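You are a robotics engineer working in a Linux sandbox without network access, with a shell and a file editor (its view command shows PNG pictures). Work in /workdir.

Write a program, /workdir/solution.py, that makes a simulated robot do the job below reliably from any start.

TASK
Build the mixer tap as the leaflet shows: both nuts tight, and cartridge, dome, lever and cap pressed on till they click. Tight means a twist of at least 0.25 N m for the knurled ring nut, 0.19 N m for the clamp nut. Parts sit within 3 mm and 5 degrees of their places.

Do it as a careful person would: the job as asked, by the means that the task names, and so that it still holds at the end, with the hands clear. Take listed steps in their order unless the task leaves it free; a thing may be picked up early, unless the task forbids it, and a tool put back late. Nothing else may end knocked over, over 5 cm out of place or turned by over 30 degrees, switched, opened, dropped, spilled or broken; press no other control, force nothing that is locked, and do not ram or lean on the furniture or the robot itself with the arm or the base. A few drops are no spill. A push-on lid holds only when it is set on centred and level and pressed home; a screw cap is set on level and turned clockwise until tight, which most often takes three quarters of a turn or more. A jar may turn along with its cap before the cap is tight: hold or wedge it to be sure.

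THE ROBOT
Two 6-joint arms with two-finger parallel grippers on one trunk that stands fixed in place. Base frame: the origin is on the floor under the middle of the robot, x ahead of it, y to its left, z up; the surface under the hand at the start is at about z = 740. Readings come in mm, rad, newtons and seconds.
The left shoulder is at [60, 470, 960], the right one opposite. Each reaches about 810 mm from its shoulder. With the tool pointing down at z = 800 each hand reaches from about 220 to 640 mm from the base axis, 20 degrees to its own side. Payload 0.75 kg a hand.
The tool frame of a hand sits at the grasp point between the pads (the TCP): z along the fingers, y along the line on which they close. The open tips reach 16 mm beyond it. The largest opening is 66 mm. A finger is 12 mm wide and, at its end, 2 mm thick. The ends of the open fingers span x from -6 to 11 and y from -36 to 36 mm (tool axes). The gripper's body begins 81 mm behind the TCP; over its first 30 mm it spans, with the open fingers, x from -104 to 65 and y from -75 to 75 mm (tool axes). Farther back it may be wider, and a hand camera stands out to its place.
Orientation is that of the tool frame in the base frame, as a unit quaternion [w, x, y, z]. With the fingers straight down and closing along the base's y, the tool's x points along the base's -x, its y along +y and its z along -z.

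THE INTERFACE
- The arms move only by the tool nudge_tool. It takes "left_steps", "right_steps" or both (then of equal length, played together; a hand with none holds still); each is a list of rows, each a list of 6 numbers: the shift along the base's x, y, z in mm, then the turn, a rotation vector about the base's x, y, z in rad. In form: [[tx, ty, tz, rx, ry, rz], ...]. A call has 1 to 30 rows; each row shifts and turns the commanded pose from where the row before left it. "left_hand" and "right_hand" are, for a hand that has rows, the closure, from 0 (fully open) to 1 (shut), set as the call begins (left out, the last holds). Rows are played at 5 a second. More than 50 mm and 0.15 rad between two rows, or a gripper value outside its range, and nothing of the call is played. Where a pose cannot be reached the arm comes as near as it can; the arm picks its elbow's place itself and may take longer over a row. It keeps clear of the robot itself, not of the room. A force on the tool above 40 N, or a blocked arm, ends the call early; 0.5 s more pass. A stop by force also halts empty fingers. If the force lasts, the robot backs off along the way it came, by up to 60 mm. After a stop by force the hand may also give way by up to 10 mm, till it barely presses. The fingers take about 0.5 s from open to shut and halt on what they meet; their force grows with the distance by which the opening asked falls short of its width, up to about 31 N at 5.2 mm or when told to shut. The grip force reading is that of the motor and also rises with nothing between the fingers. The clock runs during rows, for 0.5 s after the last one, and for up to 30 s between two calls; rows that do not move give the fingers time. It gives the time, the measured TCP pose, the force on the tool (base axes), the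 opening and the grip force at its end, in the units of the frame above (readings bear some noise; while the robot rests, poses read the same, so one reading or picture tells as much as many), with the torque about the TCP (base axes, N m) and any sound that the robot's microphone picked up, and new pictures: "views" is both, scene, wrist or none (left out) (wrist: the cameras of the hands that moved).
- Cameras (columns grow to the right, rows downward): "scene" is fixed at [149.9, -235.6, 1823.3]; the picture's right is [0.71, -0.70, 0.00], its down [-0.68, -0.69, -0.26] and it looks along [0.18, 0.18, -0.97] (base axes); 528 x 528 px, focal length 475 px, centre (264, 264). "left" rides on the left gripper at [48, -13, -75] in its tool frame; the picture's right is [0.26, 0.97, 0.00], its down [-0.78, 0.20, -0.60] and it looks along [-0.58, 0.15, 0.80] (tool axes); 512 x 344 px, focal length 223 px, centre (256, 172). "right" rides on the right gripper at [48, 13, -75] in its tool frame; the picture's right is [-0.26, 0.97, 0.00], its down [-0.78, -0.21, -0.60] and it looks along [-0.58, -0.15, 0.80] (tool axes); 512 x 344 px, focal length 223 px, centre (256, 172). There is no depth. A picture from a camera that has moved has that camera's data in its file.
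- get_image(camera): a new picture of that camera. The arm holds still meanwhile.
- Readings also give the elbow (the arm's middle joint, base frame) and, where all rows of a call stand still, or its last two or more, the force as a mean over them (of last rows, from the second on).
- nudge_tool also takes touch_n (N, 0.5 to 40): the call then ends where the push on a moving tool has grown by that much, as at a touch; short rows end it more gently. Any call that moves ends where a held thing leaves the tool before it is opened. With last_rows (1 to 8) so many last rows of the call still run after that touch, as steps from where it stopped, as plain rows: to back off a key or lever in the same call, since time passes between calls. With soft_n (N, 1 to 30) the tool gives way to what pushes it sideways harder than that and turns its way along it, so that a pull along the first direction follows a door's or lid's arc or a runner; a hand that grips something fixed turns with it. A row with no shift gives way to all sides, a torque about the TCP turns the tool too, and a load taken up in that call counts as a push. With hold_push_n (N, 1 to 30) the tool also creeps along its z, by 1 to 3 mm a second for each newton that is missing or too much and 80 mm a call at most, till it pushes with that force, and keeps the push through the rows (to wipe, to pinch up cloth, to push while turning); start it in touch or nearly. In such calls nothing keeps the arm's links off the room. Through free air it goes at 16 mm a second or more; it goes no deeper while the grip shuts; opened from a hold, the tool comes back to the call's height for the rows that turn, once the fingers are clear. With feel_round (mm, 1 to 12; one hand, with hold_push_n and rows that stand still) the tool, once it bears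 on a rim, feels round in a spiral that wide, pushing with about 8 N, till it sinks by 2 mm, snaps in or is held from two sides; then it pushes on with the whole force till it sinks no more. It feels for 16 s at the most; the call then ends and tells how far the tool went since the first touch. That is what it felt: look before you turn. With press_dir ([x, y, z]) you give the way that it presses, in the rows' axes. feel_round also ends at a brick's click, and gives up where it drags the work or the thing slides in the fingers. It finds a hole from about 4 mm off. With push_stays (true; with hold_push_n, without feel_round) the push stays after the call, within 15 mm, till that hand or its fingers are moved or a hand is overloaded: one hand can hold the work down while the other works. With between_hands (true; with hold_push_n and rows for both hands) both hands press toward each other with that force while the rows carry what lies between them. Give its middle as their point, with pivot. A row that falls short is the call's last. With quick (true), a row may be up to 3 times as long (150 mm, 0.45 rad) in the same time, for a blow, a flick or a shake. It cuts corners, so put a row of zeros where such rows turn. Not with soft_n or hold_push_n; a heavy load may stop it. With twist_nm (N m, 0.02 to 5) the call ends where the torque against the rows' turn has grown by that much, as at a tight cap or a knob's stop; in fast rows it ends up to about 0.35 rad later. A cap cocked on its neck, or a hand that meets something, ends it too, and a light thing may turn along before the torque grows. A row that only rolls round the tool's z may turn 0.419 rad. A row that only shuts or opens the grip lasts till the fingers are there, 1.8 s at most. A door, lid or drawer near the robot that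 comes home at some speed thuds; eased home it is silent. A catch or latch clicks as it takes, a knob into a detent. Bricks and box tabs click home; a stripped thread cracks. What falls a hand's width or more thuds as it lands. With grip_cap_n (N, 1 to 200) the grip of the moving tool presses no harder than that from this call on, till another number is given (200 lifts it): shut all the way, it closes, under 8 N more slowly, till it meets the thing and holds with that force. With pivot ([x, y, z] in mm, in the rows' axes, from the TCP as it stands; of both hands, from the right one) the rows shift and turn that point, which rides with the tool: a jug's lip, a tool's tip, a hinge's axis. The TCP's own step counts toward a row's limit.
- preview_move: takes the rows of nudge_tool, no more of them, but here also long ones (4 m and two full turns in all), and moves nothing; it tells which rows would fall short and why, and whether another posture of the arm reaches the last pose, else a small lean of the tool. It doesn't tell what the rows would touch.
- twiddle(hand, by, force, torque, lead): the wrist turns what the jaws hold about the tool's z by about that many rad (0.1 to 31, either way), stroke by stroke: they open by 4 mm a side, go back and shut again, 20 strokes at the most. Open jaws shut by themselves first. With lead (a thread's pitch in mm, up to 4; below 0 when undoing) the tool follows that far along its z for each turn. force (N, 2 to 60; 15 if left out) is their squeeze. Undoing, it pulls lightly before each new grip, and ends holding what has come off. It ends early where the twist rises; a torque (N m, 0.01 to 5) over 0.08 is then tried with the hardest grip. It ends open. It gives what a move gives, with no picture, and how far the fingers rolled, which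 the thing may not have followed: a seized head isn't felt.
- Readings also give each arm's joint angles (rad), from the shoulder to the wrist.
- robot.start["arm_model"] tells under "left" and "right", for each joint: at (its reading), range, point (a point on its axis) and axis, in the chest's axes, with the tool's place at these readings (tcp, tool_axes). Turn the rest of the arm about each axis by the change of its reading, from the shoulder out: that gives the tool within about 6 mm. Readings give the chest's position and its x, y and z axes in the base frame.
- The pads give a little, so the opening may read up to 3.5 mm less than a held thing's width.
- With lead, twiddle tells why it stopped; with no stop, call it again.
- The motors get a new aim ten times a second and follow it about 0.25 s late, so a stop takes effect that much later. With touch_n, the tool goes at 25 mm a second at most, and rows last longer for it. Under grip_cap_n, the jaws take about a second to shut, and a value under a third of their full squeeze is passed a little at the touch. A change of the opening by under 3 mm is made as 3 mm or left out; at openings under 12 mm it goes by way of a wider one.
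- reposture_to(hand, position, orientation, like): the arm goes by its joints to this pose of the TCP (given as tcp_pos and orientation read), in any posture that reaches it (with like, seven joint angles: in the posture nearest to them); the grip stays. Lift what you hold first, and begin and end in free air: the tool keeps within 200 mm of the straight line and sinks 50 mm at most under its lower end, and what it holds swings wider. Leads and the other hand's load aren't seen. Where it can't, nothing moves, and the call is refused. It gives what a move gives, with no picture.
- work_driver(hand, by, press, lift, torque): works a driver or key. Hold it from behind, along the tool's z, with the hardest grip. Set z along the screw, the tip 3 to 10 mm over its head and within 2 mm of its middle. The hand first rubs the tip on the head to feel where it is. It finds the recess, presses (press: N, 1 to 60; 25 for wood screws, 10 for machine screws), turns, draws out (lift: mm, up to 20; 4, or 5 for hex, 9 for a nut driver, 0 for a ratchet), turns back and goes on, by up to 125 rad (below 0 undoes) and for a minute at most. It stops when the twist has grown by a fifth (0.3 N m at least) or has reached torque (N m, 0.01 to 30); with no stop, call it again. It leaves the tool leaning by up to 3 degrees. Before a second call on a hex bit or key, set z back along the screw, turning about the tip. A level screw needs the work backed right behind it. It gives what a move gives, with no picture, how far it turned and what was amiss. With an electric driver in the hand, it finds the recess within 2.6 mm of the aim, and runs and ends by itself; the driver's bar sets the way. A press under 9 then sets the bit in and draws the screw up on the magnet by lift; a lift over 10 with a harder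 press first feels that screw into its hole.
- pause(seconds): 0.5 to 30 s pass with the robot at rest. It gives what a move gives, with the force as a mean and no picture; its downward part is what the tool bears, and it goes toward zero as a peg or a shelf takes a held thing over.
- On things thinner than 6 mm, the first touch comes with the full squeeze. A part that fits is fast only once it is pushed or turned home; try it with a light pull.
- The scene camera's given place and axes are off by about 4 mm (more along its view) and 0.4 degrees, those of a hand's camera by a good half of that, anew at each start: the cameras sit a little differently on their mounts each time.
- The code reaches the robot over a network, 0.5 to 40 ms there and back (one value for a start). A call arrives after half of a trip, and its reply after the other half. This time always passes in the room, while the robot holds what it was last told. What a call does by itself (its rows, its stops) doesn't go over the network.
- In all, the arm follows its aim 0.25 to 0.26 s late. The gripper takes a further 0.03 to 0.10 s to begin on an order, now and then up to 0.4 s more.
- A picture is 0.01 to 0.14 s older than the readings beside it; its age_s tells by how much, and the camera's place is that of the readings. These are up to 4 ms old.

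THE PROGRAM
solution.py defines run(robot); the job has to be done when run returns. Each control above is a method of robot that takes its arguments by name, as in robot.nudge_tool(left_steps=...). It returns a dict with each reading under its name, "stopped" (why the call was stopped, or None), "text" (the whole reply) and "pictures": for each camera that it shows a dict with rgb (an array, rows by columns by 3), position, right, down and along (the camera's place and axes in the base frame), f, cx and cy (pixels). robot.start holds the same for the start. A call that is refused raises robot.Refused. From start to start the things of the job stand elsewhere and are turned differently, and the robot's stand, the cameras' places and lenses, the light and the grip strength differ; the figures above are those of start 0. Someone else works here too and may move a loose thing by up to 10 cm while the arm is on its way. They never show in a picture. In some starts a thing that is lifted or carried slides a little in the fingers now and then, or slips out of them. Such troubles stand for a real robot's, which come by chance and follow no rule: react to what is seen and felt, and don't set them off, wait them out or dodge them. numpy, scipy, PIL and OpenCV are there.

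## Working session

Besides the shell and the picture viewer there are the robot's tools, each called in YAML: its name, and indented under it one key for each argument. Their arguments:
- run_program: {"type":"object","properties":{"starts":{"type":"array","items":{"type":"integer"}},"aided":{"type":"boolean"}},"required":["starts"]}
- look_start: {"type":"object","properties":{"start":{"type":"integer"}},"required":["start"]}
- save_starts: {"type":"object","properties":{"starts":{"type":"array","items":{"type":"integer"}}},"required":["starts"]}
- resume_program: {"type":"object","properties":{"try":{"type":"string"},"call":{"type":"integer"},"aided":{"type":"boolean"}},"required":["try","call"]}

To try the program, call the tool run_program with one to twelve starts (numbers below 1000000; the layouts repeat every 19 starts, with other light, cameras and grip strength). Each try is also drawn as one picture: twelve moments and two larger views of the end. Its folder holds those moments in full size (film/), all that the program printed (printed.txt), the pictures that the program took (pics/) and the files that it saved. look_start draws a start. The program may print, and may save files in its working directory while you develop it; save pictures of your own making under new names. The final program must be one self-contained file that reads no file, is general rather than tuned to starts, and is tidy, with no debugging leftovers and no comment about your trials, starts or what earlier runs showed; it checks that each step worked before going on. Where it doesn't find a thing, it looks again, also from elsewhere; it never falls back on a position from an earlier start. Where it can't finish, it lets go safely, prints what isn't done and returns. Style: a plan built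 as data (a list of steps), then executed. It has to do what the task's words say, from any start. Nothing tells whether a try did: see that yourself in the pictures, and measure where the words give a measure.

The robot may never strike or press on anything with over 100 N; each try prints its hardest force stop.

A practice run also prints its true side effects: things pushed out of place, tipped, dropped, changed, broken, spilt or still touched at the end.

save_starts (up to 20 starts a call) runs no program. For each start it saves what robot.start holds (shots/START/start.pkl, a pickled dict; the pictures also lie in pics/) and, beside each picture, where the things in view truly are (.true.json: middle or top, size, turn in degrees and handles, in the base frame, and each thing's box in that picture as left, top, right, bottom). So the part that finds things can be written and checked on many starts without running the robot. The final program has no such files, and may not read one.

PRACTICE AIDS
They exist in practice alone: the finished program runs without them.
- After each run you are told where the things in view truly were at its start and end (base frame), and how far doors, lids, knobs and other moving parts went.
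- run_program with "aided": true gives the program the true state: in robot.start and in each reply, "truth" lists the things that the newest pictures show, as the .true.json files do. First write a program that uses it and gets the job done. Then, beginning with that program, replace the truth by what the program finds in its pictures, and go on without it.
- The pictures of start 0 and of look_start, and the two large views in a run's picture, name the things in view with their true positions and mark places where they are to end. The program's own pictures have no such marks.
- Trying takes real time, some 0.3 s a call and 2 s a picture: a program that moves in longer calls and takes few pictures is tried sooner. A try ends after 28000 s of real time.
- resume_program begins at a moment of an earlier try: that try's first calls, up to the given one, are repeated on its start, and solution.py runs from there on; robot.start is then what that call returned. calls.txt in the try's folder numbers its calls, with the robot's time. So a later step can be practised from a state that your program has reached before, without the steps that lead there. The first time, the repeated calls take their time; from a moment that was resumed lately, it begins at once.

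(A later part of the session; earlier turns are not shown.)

```bash
cd /workdir; ls; wc -l src/*.py
```

```text
dev
final.py
pics
runs
shots
solution.py
src
start0
tr.py
    94 src/a_base.py
   191 src/b_shapes.py
    66 src/c_models.py
   119 src/d_vision.py
    91 src/e_kin.py
    95 src/f_fit.py
   253 src/g_arm.py
    88 src/h_space.py
   279 src/i_find.py
   123 src/j_grasp.py
   349 src/k_bench.py
   574 src/l_build.py
  2322 total
```

```bash
cd /workdir; grep -n -i -E "askew|cap" runs/044_start116/log.txt | tail -60 | cut -c1-260
```

```text
4:99.4 found #1 slide ring [511.7 118.1 766.6] t0 0.87; slide ring [411.5 117.3 766.7] t0 0.81; clamp nut [498.7 225.0 769.0] t0 0.69; base seal [412.2 32.3 765.5] t0 0.66; limiter ring [353.0 -168.1 755.5] t50 0.74; cap [450.1 -426.4 762.0] t0 0.78; cartridge
299:1445.4 STEP set the cap on (21) cpu 118 calls 680
300:1445.4 pick right cap (0 -10 0) [450.1 -426.4 762.0] tilt 0.00 slant 10.00 
301:1452.7 see cap 0.60 [0.5 -3.2 -0.0] [0.0 -0.0 -0.1] #93 T[450.0 -436.0 761.0] t0 y10
303:1474.3 load cap 23.00 0.51 [-2.3 0.1 3.7] [0.1 34.9 -0.1] #94 T[492.0 -99.0 957.0] t0 y116
305:1474.3 TROUBLE the cap sits askew in the fingers 
306:1476.6 set down cap [457.4 -211.3 756.0] tilt 0.00 slant 10.00 
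307:1488.0 load cap 23.00 0.70 [1.2 -0.2 -1.3] [-0.0 -35.8 -0.0] #96 T[461.0 -218.0 785.0] t0 y-34
309:1498.1 see cap 0.62 [-1.2 -0.9 -0.0] [0.0 -0.0 -0.0] #97 T[458.0 -220.0 761.0] t0 y-34
310:1498.1 pick right cap (0 -10 0) [456.9 -213.4 762.0] tilt 0.00 slant 10.00 
311:1501.3 see cap 0.63 [-0.1 0.1 0.0] [-0.0 0.0 -0.0] #98 T[458.0 -220.0 761.0] t0 y-34
313:1521.3 load cap 23.00 0.45 [0.3 -0.1 -0.1] [-0.1 32.9 0.1] #99 T[493.0 -100.0 957.0] t0 y119
315:1521.3 TROUBLE the cap sits askew in the fingers 
316:1523.4 set down cap [517.4 -210.8 756.0] tilt 0.00 slant 10.00 
317:1535.4 load cap 22.80 0.63 [-1.6 -0.1 3.1] [-0.0 -36.2 -0.0] #101 T[519.0 -216.0 785.0] t3 y-28
319:1545.8 see cap 0.43 [0.3 0.1 0.0] [0.0 0.0 -0.0] #102 T[520.0 -216.0 761.0] t0 y-28
320:1545.8 pick right cap (0 -10 0) [519.6 -209.4 762.0] tilt 0.00 slant 10.00 
321:1550.4 see cap 0.50 [-1.0 -0.3 0.0] [-0.0 0.0 0.0] #103 T[520.0 -216.0 761.0] t0 y-28
323:1572.3 load cap 23.00 0.47 [-1.6 0.1 1.5] [0.0 36.0 -0.1] #104 T[494.0 -101.0 956.0] t0 y98
325:1572.3 TROUBLE the cap sits askew in the fingers 
326:1574.7 set down cap [517.4 -210.8 756.0] tilt 0.00 slant 10.00 
327:1586.8 load cap 23.00 0.57 [0.3 -0.2 1.1] [-0.1 -36.6 -0.1] #106 T[518.0 -217.0 788.0] t1 y-53
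329:1597.4 see cap 0.44 [-0.7 -0.2 0.0] [0.0 0.0 -0.0] #107 T[518.0 -219.0 761.0] t0 y-53
330:1597.4 pick right cap (0 -10 0) [516.7 -212.2 762.0] tilt 0.00 slant 10.00 
331:1601.7 see cap 0.51 [-0.1 0.0 0.0] [-0.0 0.0 0.0] #108 T[518.0 -219.0 761.0] t0 y-53
333:1620.3 load cap 23.00 0.45 [-7.2 -0.2 5.0] [-0.1 -23.5 -0.3] #109 T[493.0 -99.0 958.0] t0 y56
343:1640.0 STEP click the cap home (22) cpu 124 calls 778
```

```bash
cd /workdir; sed -n 295,360p runs/044_start116/log.txt | cut -c1-260; cat src/l_build.py | sed -n 1,300p
```

```text
1437.4 press 14 [0.2 0.5 152.5 0.2 -0.0] [5.7 4.9 17.5] 
1438.9    !! heard: snap None 
1438.9 press 20 [0.3 0.9 150.2 0.1 -0.1] [4.8 3.3 20.7] 
1445.4 STEP click the lever home (20) cpu 118 calls 680
1445.4 STEP set the cap on (21) cpu 118 calls 680
1445.4 pick right cap (0 -10 0) [450.1 -426.4 762.0] tilt 0.00 slant 10.00 
1452.7 see cap 0.60 [0.5 -3.2 -0.0] [0.0 -0.0 -0.1] #93 T[450.0 -436.0 761.0] t0 y10
1462.0 at [-0.9 -0.3 0.3] [10.0 2.5 -4.6] 
1474.3 load cap 23.00 0.51 [-2.3 0.1 3.7] [0.1 34.9 -0.1] #94 T[492.0 -99.0 957.0] t0 y116
1474.3 body 0.58 plate 67.31 [0.2 -0.0 0.0] 0.53 #95 T[492.0 -99.0 820.0] t0 y-90
1474.3 TROUBLE the cap sits askew in the fingers 
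1476.6 set down cap [457.4 -211.3 756.0] tilt 0.00 slant 10.00 
1488.0 load cap 23.00 0.70 [1.2 -0.2 -1.3] [-0.0 -35.8 -0.0] #96 T[461.0 -218.0 785.0] t0 y-34
1490.9 down [0.3 -0.2 -0.8] [1.8 1.3 2.0] 
1498.1 see cap 0.62 [-1.2 -0.9 -0.0] [0.0 -0.0 -0.0] #97 T[458.0 -220.0 761.0] t0 y-34
1498.1 pick right cap (0 -10 0) [456.9 -213.4 762.0] tilt 0.00 slant 10.00 
1501.3 see cap 0.63 [-0.1 0.1 0.0] [-0.0 0.0 -0.0] #98 T[458.0 -220.0 761.0] t0 y-34
1507.0 at [0.1 0.1 -0.4] [1.0 0.4 3.5] 
1521.3 load cap 23.00 0.45 [0.3 -0.1 -0.1] [-0.1 32.9 0.1] #99 T[493.0 -100.0 957.0] t0 y119
1521.3 body 0.58 plate 66.50 [-0.1 0.1 0.0] 0.52 #100 T[492.0 -99.0 820.0] t0 y-90
1521.3 TROUBLE the cap sits askew in the fingers 
1523.4 set down cap [517.4 -210.8 756.0] tilt 0.00 slant 10.00 
1535.4 load cap 22.80 0.63 [-1.6 -0.1 3.1] [-0.0 -36.2 -0.0] #101 T[519.0 -216.0 785.0] t3 y-28
1538.5 down [2.2 0.7 0.2] [-9.1 -3.9 2.9] 
1545.8 see cap 0.43 [0.3 0.1 0.0] [0.0 0.0 -0.0] #102 T[520.0 -216.0 761.0] t0 y-28
1545.8 pick right cap (0 -10 0) [519.6 -209.4 762.0] tilt 0.00 slant 10.00 
1550.4 see cap 0.50 [-1.0 -0.3 0.0] [-0.0 0.0 0.0] #103 T[520.0 -216.0 761.0] t0 y-28
1559.1 at [1.4 0.4 -1.7] [6.5 3.8 1.4] 
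1572.3 load cap 23.00 0.47 [-1.6 0.1 1.5] [0.0 36.0 -0.1] #104 T[494.0 -101.0 956.0] t0 y98
1572.3 body 0.56 plate 65.90 [0.2 -0.0 0.0] 0.56 #105 T[492.0 -99.0 820.0] t0 y-90
1572.3 TROUBLE the cap sits askew in the fingers 
1574.7 set down cap [517.4 -210.8 756.0] tilt 0.00 slant 10.00 
1586.8 load cap 23.00 0.57 [0.3 -0.2 1.1] [-0.1 -36.6 -0.1] #106 T[518.0 -217.0 788.0] t1 y-53
1590.1 down [-0.1 -0.6 -1.5] [-1.4 -1.5 2.2] 
1597.4 see cap 0.44 [-0.7 -0.2 0.0] [0.0 0.0 -0.0] #107 T[518.0 -219.0 761.0] t0 y-53
1597.4 pick right cap (0 -10 0) [516.7 -212.2 762.0] tilt 0.00 slant 10.00 
1601.7 see cap 0.51 [-0.1 0.0 0.0] [-0.0 0.0 0.0] #108 T[518.0 -219.0 761.0] t0 y-53
1607.3 at [-0.0 -0.2 -0.5] [2.0 1.8 2.4] 
1620.3 load cap 23.00 0.45 [-7.2 -0.2 5.0] [-0.1 -23.5 -0.3] #109 T[493.0 -99.0 958.0] t0 y56
1620.3 body 0.58 plate 66.46 [-0.0 0.0 0.0] 0.53 #110 T[492.0 -99.0 820.0] t0 y-90
1626.2 over right (0 -10 0) 33.64 [0.0 -0.4 185.0 -0.1 0.1] 
1627.8 lower [0.3 0.2 174.3 -0.2 0.1] [-0.1 -0.5 3.9] 
1629.3 press 8 [0.0 0.8 173.1 -0.2 0.2] [-6.7 -6.6 7.9] 
1630.8 press 14 [-2.2 0.6 166.3 -0.4 1.0] [1.6 1.4 11.0] 
1632.4 press 20 [-1.7 0.3 165.4 -0.5 1.1] [-3.8 -5.0 13.5] 
1634.0    !! heard: snap None 
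1634.0 press 26 [-1.7 0.1 165.3 -0.5 1.2] [-3.0 -3.5 17.3] 
1634.9    !! heard: pop None 
1640.0 STEP click the cap home (22) cpu 124 calls 778
1640.0 STEP take the hands away (23) cpu 124 calls 778


# ---------------------------------------------------------------- building the tap

@dataclass(eq=False)
class Step:
    """One step of the plan. Heights are those of the part's foot over the body's foot (mm)."""
    title: str
    action: object
    part: str = None
    entry: float = 0    # where it first meets the tap
    catch: float = 0    # how far it goes without force
    seat: float = 0     # where it belongs
    yaw: float = 0      # how far to the left of the front it is to point (degrees)
    remedy: tuple = ()  # the steps to take if it fails, before it is tried again


def assembled(fittings):
    return functools.reduce(lambda tap, step: joined(tap, step.part, step.seat), fittings, SHAPES["body"])


class Fitter(Bench):
    PITCH = 1.5                 # of both nuts' threads (mm)
    ENOUGH, TIGHT = 0.3, 0.45   # the least twist that a nut must be felt to take, and the twist aimed at (N m)
    HOVER = 18                  # how far over the tap a part is brought
    # How choosy to be about a pick, from most to least: slack in its cost, margin to other things, reach to spare.
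    DEMANDS = ((11, 4, 8), (50, 4, 8), (50, 1, 1))

    def __init__(self, robot, plan):
        super().__init__(robot)
        self.fittings, self.fitted = [step for step in plan if step.entry], []
        self.finished = assembled(self.fittings)
        self.turned, self.drag, self.leeway = 0, 0.2, 2.0

    def seat(self, height):
        return self.body.pose @ Pose(Z * height)

    def fitting(self, name):
        return next(step for step in self.fittings if step.part == name)

    def attach(self, step, thing):
        self.loose.remove(thing)
        self.fittings.remove(step)
        self.fitted.append(step)
        self.body.shape = assembled(self.fitted)

    # ---- getting a part to where it can be taken to the tap

    def look_at_all(self, _):
        self.find_board()
        self.survey([step.part for step in self.fittings])

    def mounts(self, step):
        """For each arm and kind of grasp that suits for putting a part on the tap: the cost, and the best grasp of that kind."""
        options = {}
        for arm, (kind, variants) in itertools.product(self.arms, grasps(step.part).items()):
            for grasp in variants if kind[0] == 0 and abs(kind[1]) <= 35 else ():
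                high, low = (self.seat(height) @ grasp.tool for height in (step.entry + self.HOVER, max(step.catch, 50)))
                poses = [high, low] + [self.hooked(high)] * (step.action is Fitter.drop_on)
                if arm.spare(high) > 12 and all(map(arm.reaches, poses)) and clears(self.fixed, low, 66):
                    droop = abs(grasp.tool.R[1, 1]) * abs(SHAPES[step.part].centre[0]) / 3
                    poor_view = max(0, grasp.lean) / 2 + 10 * max(0, -grasp.tool.R[0, 0]) * (step.part == "lever")
                    cost = abs(grasp.lean) + abs(math.degrees(arm.angles(high)[5])) / 30 + droop + poor_view
                    if cost < options.get((arm, kind), [np.inf])[0]:
                        options[arm, kind] = cost, grasp
        if not options:
            raise Trouble("the tap is out of reach")
        return options

    def ready(self, thing, relief, mounts, spare):
        """The picks, with their whole cost, by which a part can go straight from where it stands onto the tap."""
        if angle(thing.pose.z, Z) < 3 or angle(thing.pose.z, Z) < 15 and lies_flat(thing):
            for (arm, kind), (extra, _) in mounts.items():
                for cost, _, grasp in self.picks(arm, thing, relief, [kind], spare):
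                    yield cost + extra, arm, grasp

    def later(self, thing, margin):
        """The relief around a part as it will be when the tap is complete."""
        return self.relief(thing, margin).plus([Thing("tap", self.finished, self.body.pose)], margin)

    def shifts(self, thing, stances_, relief, good, margin, spare):
        """Ways to set a part down in one of the stances, at a place that is `good`: part, arm, grasp, tool, pose."""
        picks = [pick for arm in self.arms for pick in self.picks(arm, thing, self.relief(thing, margin), grasps(thing.name), spare)]
        return ((thing, *way) for stance in stances_ for way in self.ways_down(thing, picks, stance, relief, good))

    def first_shifts(self, thing, relief, good):
        """Ways to begin a series of shifts that brings a part to a `good` place, those of the shortest series first."""
        every = [(0, arm, variants[0]) for arm in self.arms for variants in grasps(thing.name).values()]
        tilt, stances_ = angle(thing.pose.z, Z), ["upright"]
        for _ in range(3):
            useful = {(arm, grasp.kind) for stance in stances_
                      for arm, grasp, *_ in self.ways_down(thing, every, stance, relief, good, rooms=[2], most=250)}
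            stances_ = list(stances(thing.name))[:1 if tilt < 15 else 4 if tilt > 120 else 2 + (thing.name in POINTED)]

            def good(there, useful=useful):
                return any(any(self.picks(arm, there, relief, [kind], 18)) for arm, kind in useful)

            for _, margin, spare in self.DEMANDS[1:]:
                yield from self.shifts(thing, stances_, relief, good, margin, spare)

    def moves(self, step, things, around):
        """What could be done next for a step, best first: part, arm, grasp and, unless it is ready, how to set it down."""
        options = self.mounts(step)
        least = max(17, min(cost for cost, _ in options.values()))
        for caution in (5, 0):
            reliefs = {thing: around(thing, 7 - caution).widened(caution) for thing in things}
            for slack, margin, spare in self.DEMANDS:
                mounts = {key: option for key, option in options.items() if option[0] < least + slack}
                picks = [(*pick, thing) for thing in things for pick in self.ready(thing, around(thing, margin), mounts, spare)]
                yield from ((thing, arm, grasp) for _, arm, grasp, thing in sorted(picks, key=lambda pick: pick[0]))
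                aims = {thing: lambda there, relief=relief: any(self.ready(there, relief, mounts, 18)) for thing, relief in reliefs.items()}
                for thing in things:
                    yield from self.shifts(thing, ["upright"], reliefs[thing], aims[thing], margin, spare)
            for thing in things:
                yield from self.first_shifts(thing, reliefs[thing], aims[thing])

    def prepare(self, step, around):
        """Shifts a part till it is ready to be fitted, given the relief `around` it. Returns the pick: arm, part, grasp."""
        for _ in range(8):
            things = [thing for thing in self.loose if thing.name == step.part] or [self.search(step.part)]
            if not (move := next(self.moves(step, things, around), None)):
                self.lose(things[0], things[0].centre)
                raise Trouble(f"there is no way to take hold of the {step.part}")
            thing, arm, grasp, *way_down = move
            if not way_down:
                return arm, thing, grasp
            if self.pick(arm, thing, grasp):
                self.set_down(arm, *way_down)
        raise Trouble(f"the {step.part} could not be set ready")

    def stand_up(self, step):
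        if any(thing.name == step.part and angle(thing.pose.z, Z) > 10 for thing in self.loose):
            self.prepare(self.fitting(step.part), self.later)

    def make_room(self, step):
        """Moves the parts that the spout would put out of reach."""
        way = Relief(self.board.pose).plus([Thing(step.part, SHAPES[step.part], self.seat(0))], 75)
        for thing in list(self.loose):
            if thing.name != step.part and way.at(thing.centre) > TABLE_Z:
                self.prepare(self.fitting(thing.name), self.later)

    # ---- looking at what is on the tap

    def find_on_tap(self, step, pictures, least):
        """Seeks a part anywhere along the tap, level or askew. Returns its pose in the body's frame, or None."""
        shape, options = SHAPES[step.part], []
        tap = Thing("body", assembled(other for other in self.fitted if other.part != step.part), self.body.pose)
        if step.part in POINTED:
            turns = [about(Z, yaw) for yaw in sorted(np.arange(-180, 180, 2.5), key=abs)]
        else:
            turns = [np.eye(3)] + [about(about(Z, yaw) @ X, tilt) for yaw in range(0, 360, 30) for tilt in (14, 28)]
        heights = np.arange(step.seat, max(step.entry + 9, step.seat + 1), 2.5)
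        poses = [self.seat(height) @ Pose(R[:, 2] * [7, 7, 0], R) for height in heights for R in turns]
        for k in [0, *np.argsort(-sharpness(shape, poses, pictures, 2.0))[:5]]:
            thing, level = Thing(step.part, shape, poses[k]), not k or step.part in POINTED
            share = fit(thing, pictures, (1, 1, 1, 1, 1, 5) if level else (2, 2, 2, 4, 4, 4), (5, 4, 3, 2), [tap])
            options.append((share + 0.05 * (not k), thing))
        share, thing = max(options, key=lambda option: option[0])
        NOTE("on tap?", step.part, share, self.body.pose.inv(thing.pose.p), angle(thing.pose.z, Z), bearing((self.body.pose.inv @ thing.pose).R[:, 0]), pic=(pictures[0], [thing, tap]))
        return self.body.pose.inv @ thing.pose if share > least else None

    def fell_on(self, step):
        """Whether a part that left the fingers over the tap has slid to its place. If it hangs higher, it counts as loose."""
        place = self.last_seen.get(step.part)
        if place is None or norm((place - self.body.pose.p)[:2]) > 60:
            return False
        pose = self.find_on_tap(step, self.find_body(), 0.5 if step.part in COLOURS else 0.4)
        if pose is None:
            return False
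        del self.last_seen[step.part]
        self.loose.append(Thing(step.part, SHAPES[step.part], self.body.pose @ pose))
        if step.action is not Fitter.drop_on and (pose.p[2] > step.catch + 3.5 or angle(pose.z, Z) > 8):
            return False
        self.attach(step, self.loose[-1])
        return True

    # ---- putting a part on

    def bring(self, step):
        """Fetches a part and holds it over the tap. Returns the arm, and the tool's pose for each height of the part."""
        for _ in range(4):
            arm, thing, grasp = self.prepare(step, self.relief)
            if self.pick(arm, thing, grasp):
                break
        else:
            raise Trouble(f"the {step.part} could not be picked up")
        load = arm.load
        spin = self.mounts(step)[arm, grasp.kind][1].tool @ grasp.tool.inv

        def at(height):
            return self.seat(height) @ spin @ load.pose.inv

        for again in (False, True):
            self.travel(arm, arm.drawn_in(at(step.entry + self.HOVER), 3))
            picture = arm.look()
            self.see_load(arm, picture)
            if self.see_body([picture]) or again:
                break
            self.find_body()
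        if not arm.reaches(at(step.entry + 7), 1):
            raise Trouble(f"the {step.part} sits askew in the fingers")
        arm.move(at(step.entry + 7), 5)
        arm.settle(at(step.entry + 7), 0.7, load.pose.p, height=0.25)
        NOTE("over", arm.hand, grasp.kind, slant(arm.pose), where(self, arm))
        return arm, at

    def height(self, arm):
        """Of the foot of the part in the hand."""
        if not self.holds(arm):
            raise Trouble(f"the {arm.load.thing.name} has slipped out of the {arm.hand} hand")
        return self.body.pose.inv(arm.pose(arm.load.pose.p))[2]

    @staticmethod
    def bear_down(arm, goal, force, tip):
        command = arm.bearing_on(goal, -Z * force, tip)
        arm.send(list(np.linspace(arm.command, command, 4)[1:]) + [command] * 2)

    def lead_down(self, arm, at, goal):
        """Lowers the part in the hand onto the tap; where it catches, bears on it and feels round. Returns the height reached."""
        tip = arm.load.pose.p
        while self.height(arm) > goal + 2.5 and not self.clicked:
            before = self.height(arm)
            arm.follow(arm.line(at(max(goal - 2, before - 11)), 3), free=False)
            NOTE("lower", where(self, arm), arm.force)
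            if before - 4 > self.height(arm) > max(goal + 2.5, before - 6.5) and not self.clicked:
                arm.wiggle(1, 2.5, tip)     # a ring that hangs on one side must come free before it tips in the fingers
                NOTE("early wiggle", where(self, arm), arm.force)
            for force, first, last in ((9, 1, 3), (12, 2, 4), (15, 3, 6), (20, 1, 4)):
                if self.height(arm) < max(goal + 2.5, before - 4) or self.clicked:
                    break
                self.bear_down(arm, at(self.height(arm)), force, tip)
                if self.height(arm) > max(goal + 2.5, before - 4) and not self.clicked:
                    arm.wiggle(first, last, tip)
                NOTE("wiggle", force, where(self, arm), arm.force)
            if self.height(arm) > max(goal + 2.5, before - 4):
                break
        return self.height(arm)

    def leave_on(self, arm, step):
        """Lets go of a part on the tap and lifts the hand clear of it."""
        thing, rise = arm.load.thing, step.entry + self.HOVER - self.height(arm)
        self.let_go(arm, arm.drawn_in(arm.pose.shifted(Z * rise), 3))
        return thing

    def outward(self, tool):
        """The way from the tap's axis to a tool that holds a ring by its wall."""
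        return tool.R[:, 1] * np.sign((tool.p - self.body.pose.p) @ tool.R[:, 1])

    def hooked(self, tool, tip=10):
        """That tool, tipped so that the ring's far side hangs low."""
        return tool.turned(about(np.cross(self.outward(tool), Z), tip), tool(Z * TIP)).shifted(self.outward(tool) * 1.2)

    def drop_on(self, step):
        """The soft seal is held by its wall, hooked over the tube and let fall; the next ring takes it along if it hangs."""
        arm, at = self.bring(step)
        thing, aside = arm.load.thing, self.outward(at(0)) * 3
        tip = next((tip for tip in range(10, 0, -2) if arm.reaches(self.hooked(at(step.entry + 13), tip), 4)), 0)
        high, low = (self.hooked(at(height), tip) for height in (step.entry + 13, step.catch))
        arm.move(high, 4)
        arm.settle(high, 0.7, arm.load.pose.p, height=0.25)
        arm.follow(arm.line(low, 2.5), free=False)
        NOTE("hooked", where(self, arm), arm.force)
        arm.load = None
        self.lose(thing, self.body.pose.p)
        arm.follow(arm.line(low.shifted(aside), 2), free=False, closure=1 - 11 / 66)
        arm.send([arm.command] * 2)
        arm.follow(arm.line(high.shifted(aside + Z * 5), 5))
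        arm.open(66)
        if not self.fell_on(step):
            raise Trouble("the seal has fallen off the tap")

    def slip_on(self, step):
        """Leads a part down as far as the hand can follow, and lets it slide the rest."""
        arm, at = self.bring(step)
        relief = self.fixed.plus([self.body])
        goal = next((height for height in np.arange(step.catch, step.entry + 9)
                     if clears(relief, at(height).shifted(Z * 1.5), arm.load.grasp.pinch.opening)), None)
        if goal is None:
            raise Trouble(f"the {step.part} sits askew in the fingers")
        if self.lead_down(arm, at, goal) > goal + 3:
            raise Trouble(f"the {step.part} does not go on")
        self.attach(step, self.leave_on(arm, step))

    def heading(self, step):
        """How far to the left of the front the spout or the lever points."""
        pictures = self.find_body()
        pose = (self.find_on_tap(step, pictures, 0.38)
                or self.find_on_tap(step, pictures + self.look_round(self.body.pose([-90, 0, 0])), 0.3))
        if pose is None:
            raise Trouble(f"the {step.part} is not seen on the tap")
        return bearing(pose.R[:, 0])

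    def check_heading(self, step):
        if abs(self.heading(step)) > self.leeway:
            self.leeway += 0.8
            raise Trouble(f"the {step.part} has turned along with its nut")

    def point(self, step):
        """Swivels the spout or the lever, by its far end, till it points to the front."""
        for leeway in (0.8, 1.1, 1.5, 2):
```

```bash
cd /workdir; sed -n 300,580p src/l_build.py
```

```text
        for leeway in (0.8, 1.1, 1.5, 2):
            yaw = self.heading(step)
            if abs(yaw - step.yaw) < leeway:
                return
            tools = [self.seat(step.seat) @ Pose(R=about(Z, k)) @ HANDLES[step.part] for k in steps(yaw, step.yaw, 2)]
            arm = self.nearest(tools[0].p)
            if not all(arm.reaches(tool, 3) for tool in tools):
                raise Trouble(f"the {step.part} points out of reach")
            self.travel(arm, arm.drawn_in(backed(tools[0], 42)))
            self.approach(arm, tools[0])
            arm.shut()
            arm.follow([arm.angles(tool) for tool in tools], free=False)
            arm.settle(tools[-1], 1.0, Z * 8, 3, height=0.1)
            NOTE("pointed", arm.opening, arm.pose.p - tools[-1].p, arm.force)
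            self.back_off(arm)
        raise Trouble(f"the {step.part} does not stay pointing to the front")

    @staticmethod
    def back_off(arm):
        arm.relax()
        arm.open(66)
        arm.move(arm.drawn_in(arm.pose.shifted(Z * 50), 3), 8)

    # ---- the parts that click

    @property
    def clicked(self):
        return any(arm.clicked for arm in self.arms)

    def press_on(self, step):
        """Leads a part on and presses it, through the grip, till it clicks."""
        arm, at = self.bring(step)
        if self.lead_down(arm, at, step.catch) > step.catch + 4 and not self.clicked:
            raise Trouble(f"the {step.part} does not go on")
        for force in range(8, 33, 6):
            if not self.clicked:
                self.bear_down(arm, at(max(self.height(arm) - 1, step.seat)), force, arm.load.pose.p)
                NOTE("press", force, where(self, arm), arm.force)
        self.attach(step, self.leave_on(arm, step))

    def press_home(self, step):
        """If a part has not clicked yet, presses on its top with the finger tips."""
        if self.clicked:
            return
        if step.part in POINTED:
            self.point(step)
        else:
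            self.find_body()
        top, arm = TOPS[step.part], self.nearest(self.body.pose.p)
        tools = (Pose(self.seat(step.seat).p) @ top.tool(arm.azimuth(self.body.pose.p), lean) for lean in range(0, 60, 5))
        if not (tool := next((tool for tool in tools if arm.reaches(tool.shifted(Z * 30), 10)), None)):
            raise Trouble("the tap is out of reach")
        self.travel(arm, tool.shifted(Z * 30))
        arm.open(top.width)
        self.approach(arm, tool.shifted(Z * (step.catch - step.seat + 3)))
        for force in range(9, 34, 6):
            if not self.clicked:
                self.bear_down(arm, tool, force, Z * TIP)
                NOTE("top press", force, arm.pose.p - tool.p, arm.force)
        arm.relax()
        arm.move(tool.shifted(Z * 30), 8)
        arm.open(66)
        if not self.clicked:
            raise Trouble(f"the {step.part} does not click")

    # ---- the nuts

    def start_nut(self, step):
        """Sets a nut on its thread and, bearing on it, gives it a first turn."""
        arm, at = self.bring(step)
        if self.lead_down(arm, at, step.catch) > step.catch + 8:
            raise Trouble(f"the {step.part} does not go on")
        turns = self.turns(arm, at(step.catch - 3), range(0, -181, -6))
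        if turns:
            arm.follow([arm.angles(pose) for pose in turns], free=False, twist_nm=0.35)
        NOTE("started", len(turns) * 6, where(self, arm), arm.force)
        if self.height(arm) > step.catch + 3.5:
            raise Trouble(f"the {step.part} does not reach its thread")
        self.attach(step, self.leave_on(arm, step))
        self.turned = len(turns) * 6

    def turns(self, arm, tool, degrees, spare=10):
        """A tool's pose turned about the tap by each of the angles, for as long as the arm can follow."""
        poses = []
        for pose in (tool.turned(about(Z, k), self.body.pose.p) for k in degrees):
            jump = poses and abs(arm.angles(pose) - arm.angles(poses[-1])).max() > 1
            if jump or not (arm.reaches(pose, spare) and clears(self.fixed, pose, 66)):
                break
            poses.append(pose)
        return poses

    def stroke(self, step, arm):
        """The tool's poses, 6 degrees apart, for a long clockwise stroke on a nut. A nearly straight arm is less exact."""
        height, options = max(step.seat, step.catch - self.turned / 360 * self.PITCH), []
        for lean, spare in itertools.product(range(0, 36, 5), (19, 10)):
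            tool = Pose(self.seat(height + 1.5).p) @ PINCHES[step.part][0].tool(arm.azimuth(self.body.pose.p), lean)
            poses = self.turns(arm, tool, range(0, 145, 6), spare)[::-1] + self.turns(arm, tool, range(0, -145, -6), spare)[1:]
            options.append(((len(poses) > 4) * (min(len(poses), 19) - lean / 8 + spare), poses))
        poses = max(options, key=lambda option: option[0])[1]
        if len(poses) < 5:
            raise Trouble("the tap is out of reach")
        return poses

    def reach_for_nut(self, step):
        """Brings an open hand down round a nut. Returns the arm."""
        self.find_body()
        arm = self.nearest(self.body.pose.p)
        poses = self.stroke(step, arm)
        self.travel(arm, arm.drawn_in(poses[len(poses) // 2].shifted(Z * 50)))
        self.see_body([arm.look()])
        poses = self.stroke(step, arm)
        self.approach(arm, poses[len(poses) // 2])
        return arm

    @staticmethod
    def grip_nut(step, arm, poses):
        """Swings the open hand back to the start of a stroke, and shuts it. Returns the stroke's angles."""
        now = min(range(len(poses)), key=lambda k: poses[k].gap(arm.pose)[1])
        arm.go([arm.angles(pose) for pose in poses[now::-2] + poses[:1]])
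        arm.settle(poses[0], 0.9, Z * 12, 7, height=0.6)
        arm.check_place(poses[0], 3.5)
        arm.shut()
        if abs(arm.opening - PINCHES[step.part][0].width) > 3.5:
            raise Trouble(f"the fingers closed to {arm.opening:.0f} mm on the {step.part}")
        return [arm.angles(pose) for pose in poses]

    def tighten(self, step):
        """Turns a nut stroke by stroke till it is tight."""
        arm, expected = self.reach_for_nut(step), (step.catch - step.seat) / self.PITCH * 360
        while self.turned < 2 * expected:
            if self.turn_nut(arm, self.grip_nut(step, arm, self.stroke(step, arm))):
                self.back_off(arm)
                if self.turned < 0.55 * expected:
                    raise Trouble(f"the {step.part} jams on its thread")
                return
            arm.relax()
            arm.open(66)
            self.see_body([arm.look()])
        raise Trouble(f"the {step.part} does not get tight")

    def slacken(self, step):
        arm = self.reach_for_nut(step)
        path = self.grip_nut(step, arm, self.stroke(step, arm)[::-1])[:10]
        arm.follow(path, free=False)
        self.turned -= 6 * len(path)
        self.back_off(arm)

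    def twist(self, arm):
        """The twist on a nut, from the torque reading and from how far the springy wrist lags."""
        lag = (arm.command - arm.q - arm.play.lead(arm.q, 1))[5]
        return (arm.torque[2] - self.drag + lag * Play.STIFFNESS[5] / 1000 / -arm.pose.z[2]) / 2

    def turn_nut(self, arm, path):
        """Turns the nut in the fingers along a path; from where it resists, in half steps. Returns whether it is tight."""
        path = [q for a, b in zip(path, path[1:]) for q in (a, (a + b) / 2)] + path[-1:]
        k, last, twists = 0, len(path) - 1, [0]
        while k < last and max(twists) < self.ENOUGH:
            if arm.follow(path[:k:-2][::-1], free=False, twist_nm=0.25):
                k, twists = max(k, min(range(last + 1), key=lambda k: abs(path[k][5] - arm.q[5]))), [0]
                while k < last and len(twists) < 7 and max(twists) < self.TIGHT:
                    k += 1
                    arm.follow([path[k]] * 3, free=False)
                    twists.append(self.twist(arm))
                    NOTE("careful", self.turned + k * 3, "twist", twists[-1], arm.torque[2], arm.force)
            else:
                k, self.drag = last, np.clip(arm.torque[2], 0.1, 0.3)
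                NOTE("turn", self.turned + k * 3, "slant", slant(arm.pose), "twist", self.twist(arm), arm.torque[2], arm.force)
        self.turned += 3 * k
        return max(twists) >= self.ENOUGH

    # ---- the run of a step, mishaps, and the end

    def do(self, step, again):
        if again:
            self.recover()
        if step.entry:
            if not again:
                self.turned = 0
                for arm in self.arms:
                    arm.clicked = False
            if self.fell_on(step):
                return
        step.action(self, step)

    def recover(self):
        """Frees the hands: puts down what they hold, and draws them back."""
        for arm in self.arms:
            arm.relax()
            if arm.load and self.holds(arm):
                self.put_aside(arm)
                continue
            if arm.load:
                self.lose(arm.load.thing, arm.pose.p)
                arm.load = None
            arm.open(min(66, arm.opening + 12))
            if arm.pose.p[2] < 950:
                arm.follow(arm.line(arm.drawn_in(arm.pose.shifted(Z * 45), 3), 8))
            arm.open(66)

    def put_aside(self, arm):
        thing = arm.load.thing
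        thing.pose = arm.pose @ arm.load.pose
        for stance in stances(thing.name):
            for _, _, tool, rest in self.ways_down(thing, [(0, arm, arm.load.grasp)], stance, self.relief(thing, 7), lambda there: True):
                return self.set_down(arm, tool, rest)
        raise Trouble(f"there is no room for the {thing.name}")

    def stand_back(self, _):
        for arm in self.arms:
            self.park(arm)


# ---------------------------------------------------------------- the plan

TIGHTEN_RING_NUT = Step("tighten the ring nut", Fitter.tighten, "ring nut", catch=105.5, seat=101)
POINT_SPOUT_AGAIN = (
    Step("slacken the ring nut", Fitter.slacken, "ring nut", catch=105.5, seat=101),
    Step("point the spout to the front", Fitter.point, "spout", seat=38, yaw=1),
    TIGHTEN_RING_NUT)
PLAN = [
    Step("find the parts", Fitter.look_at_all),
    Step("stand the cartridge up, so that it cannot roll", Fitter.stand_up, "cartridge"),
    Step("fit the base seal", Fitter.drop_on, "base seal", entry=128, catch=122, seat=14),
    Step("fit the base ring", Fitter.slip_on, "base ring", entry=128, catch=19, seat=19),
    Step("fit the lower slide ring", Fitter.slip_on, "slide ring", entry=128, catch=31, seat=31),
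    Step("make room for the spout", Fitter.make_room, "spout"),
    Step("fit the spout", Fitter.slip_on, "spout", entry=128, catch=38, seat=38),
    Step("fit the upper slide ring", Fitter.slip_on, "slide ring", entry=128, catch=94, seat=94),
    Step("start the ring nut", Fitter.start_nut, "ring nut", entry=128, catch=105.5, seat=101),
    Step("point the spout to the front", Fitter.point, "spout", seat=38, yaw=2.6),     # the nut drags it back
    TIGHTEN_RING_NUT,
    Step("check the spout's heading", Fitter.check_heading, "spout", seat=38, remedy=POINT_SPOUT_AGAIN),
    Step("set the cartridge in", Fitter.press_on, "cartridge", entry=128, catch=107.5, seat=97.3),
    Step("click the cartridge home", Fitter.press_home, "cartridge", catch=107.5, seat=97.3),
    Step("start the clamp nut", Fitter.start_nut, "clamp nut", entry=166, catch=120.5, seat=116),
    Step("tighten the clamp nut", Fitter.tighten, "clamp nut", catch=120.5, seat=116),
    Step("fit the limiter ring", Fitter.slip_on, "limiter ring", entry=166, catch=137, seat=137),
    Step("set the dome on", Fitter.press_on, "dome", entry=166, catch=115, seat=114),
    Step("click the dome home", Fitter.press_home, "dome", catch=115, seat=114),
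    Step("set the lever on", Fitter.press_on, "lever", entry=166, catch=153.3, seat=152),
    Step("click the lever home", Fitter.press_home, "lever", catch=153.3, seat=152),
    Step("set the cap on", Fitter.press_on, "cap", entry=179, catch=175, seat=174),
    Step("click the cap home", Fitter.press_home, "cap", catch=175, seat=174),
    Step("take the hands away", Fitter.stand_back),
]
GIVE_UP = Step("free the hands", Fitter.stand_back)
ATTEMPTS = 6


def attempt(fitter, step, first=0):
    """Tries a step a few times. Returns whether it worked."""
    for count in range(first, ATTEMPTS):
        try:
            fitter.do(step, again=count > 0)
            return True
        except Trouble as trouble:
            print(f"{step.title}: {trouble}")
            NOTE("TROUBLE", trouble)
        if not all(attempt(fitter, other) for other in step.remedy):
            break
    return False


def carry_out(fitter, plan):
    for number, step in enumerate(plan):
        NOTE("STEP", step.title, mark=(fitter, PLAN.index(step)))
        if not attempt(fitter, step):
            attempt(fitter, GIVE_UP, first=1)
            print("not done:", "; ".join(step.title for step in plan[number:]))
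            return
    print("the tap is built")


def run(robot):
    carry_out(Fitter(robot, PLAN), PLAN)
```

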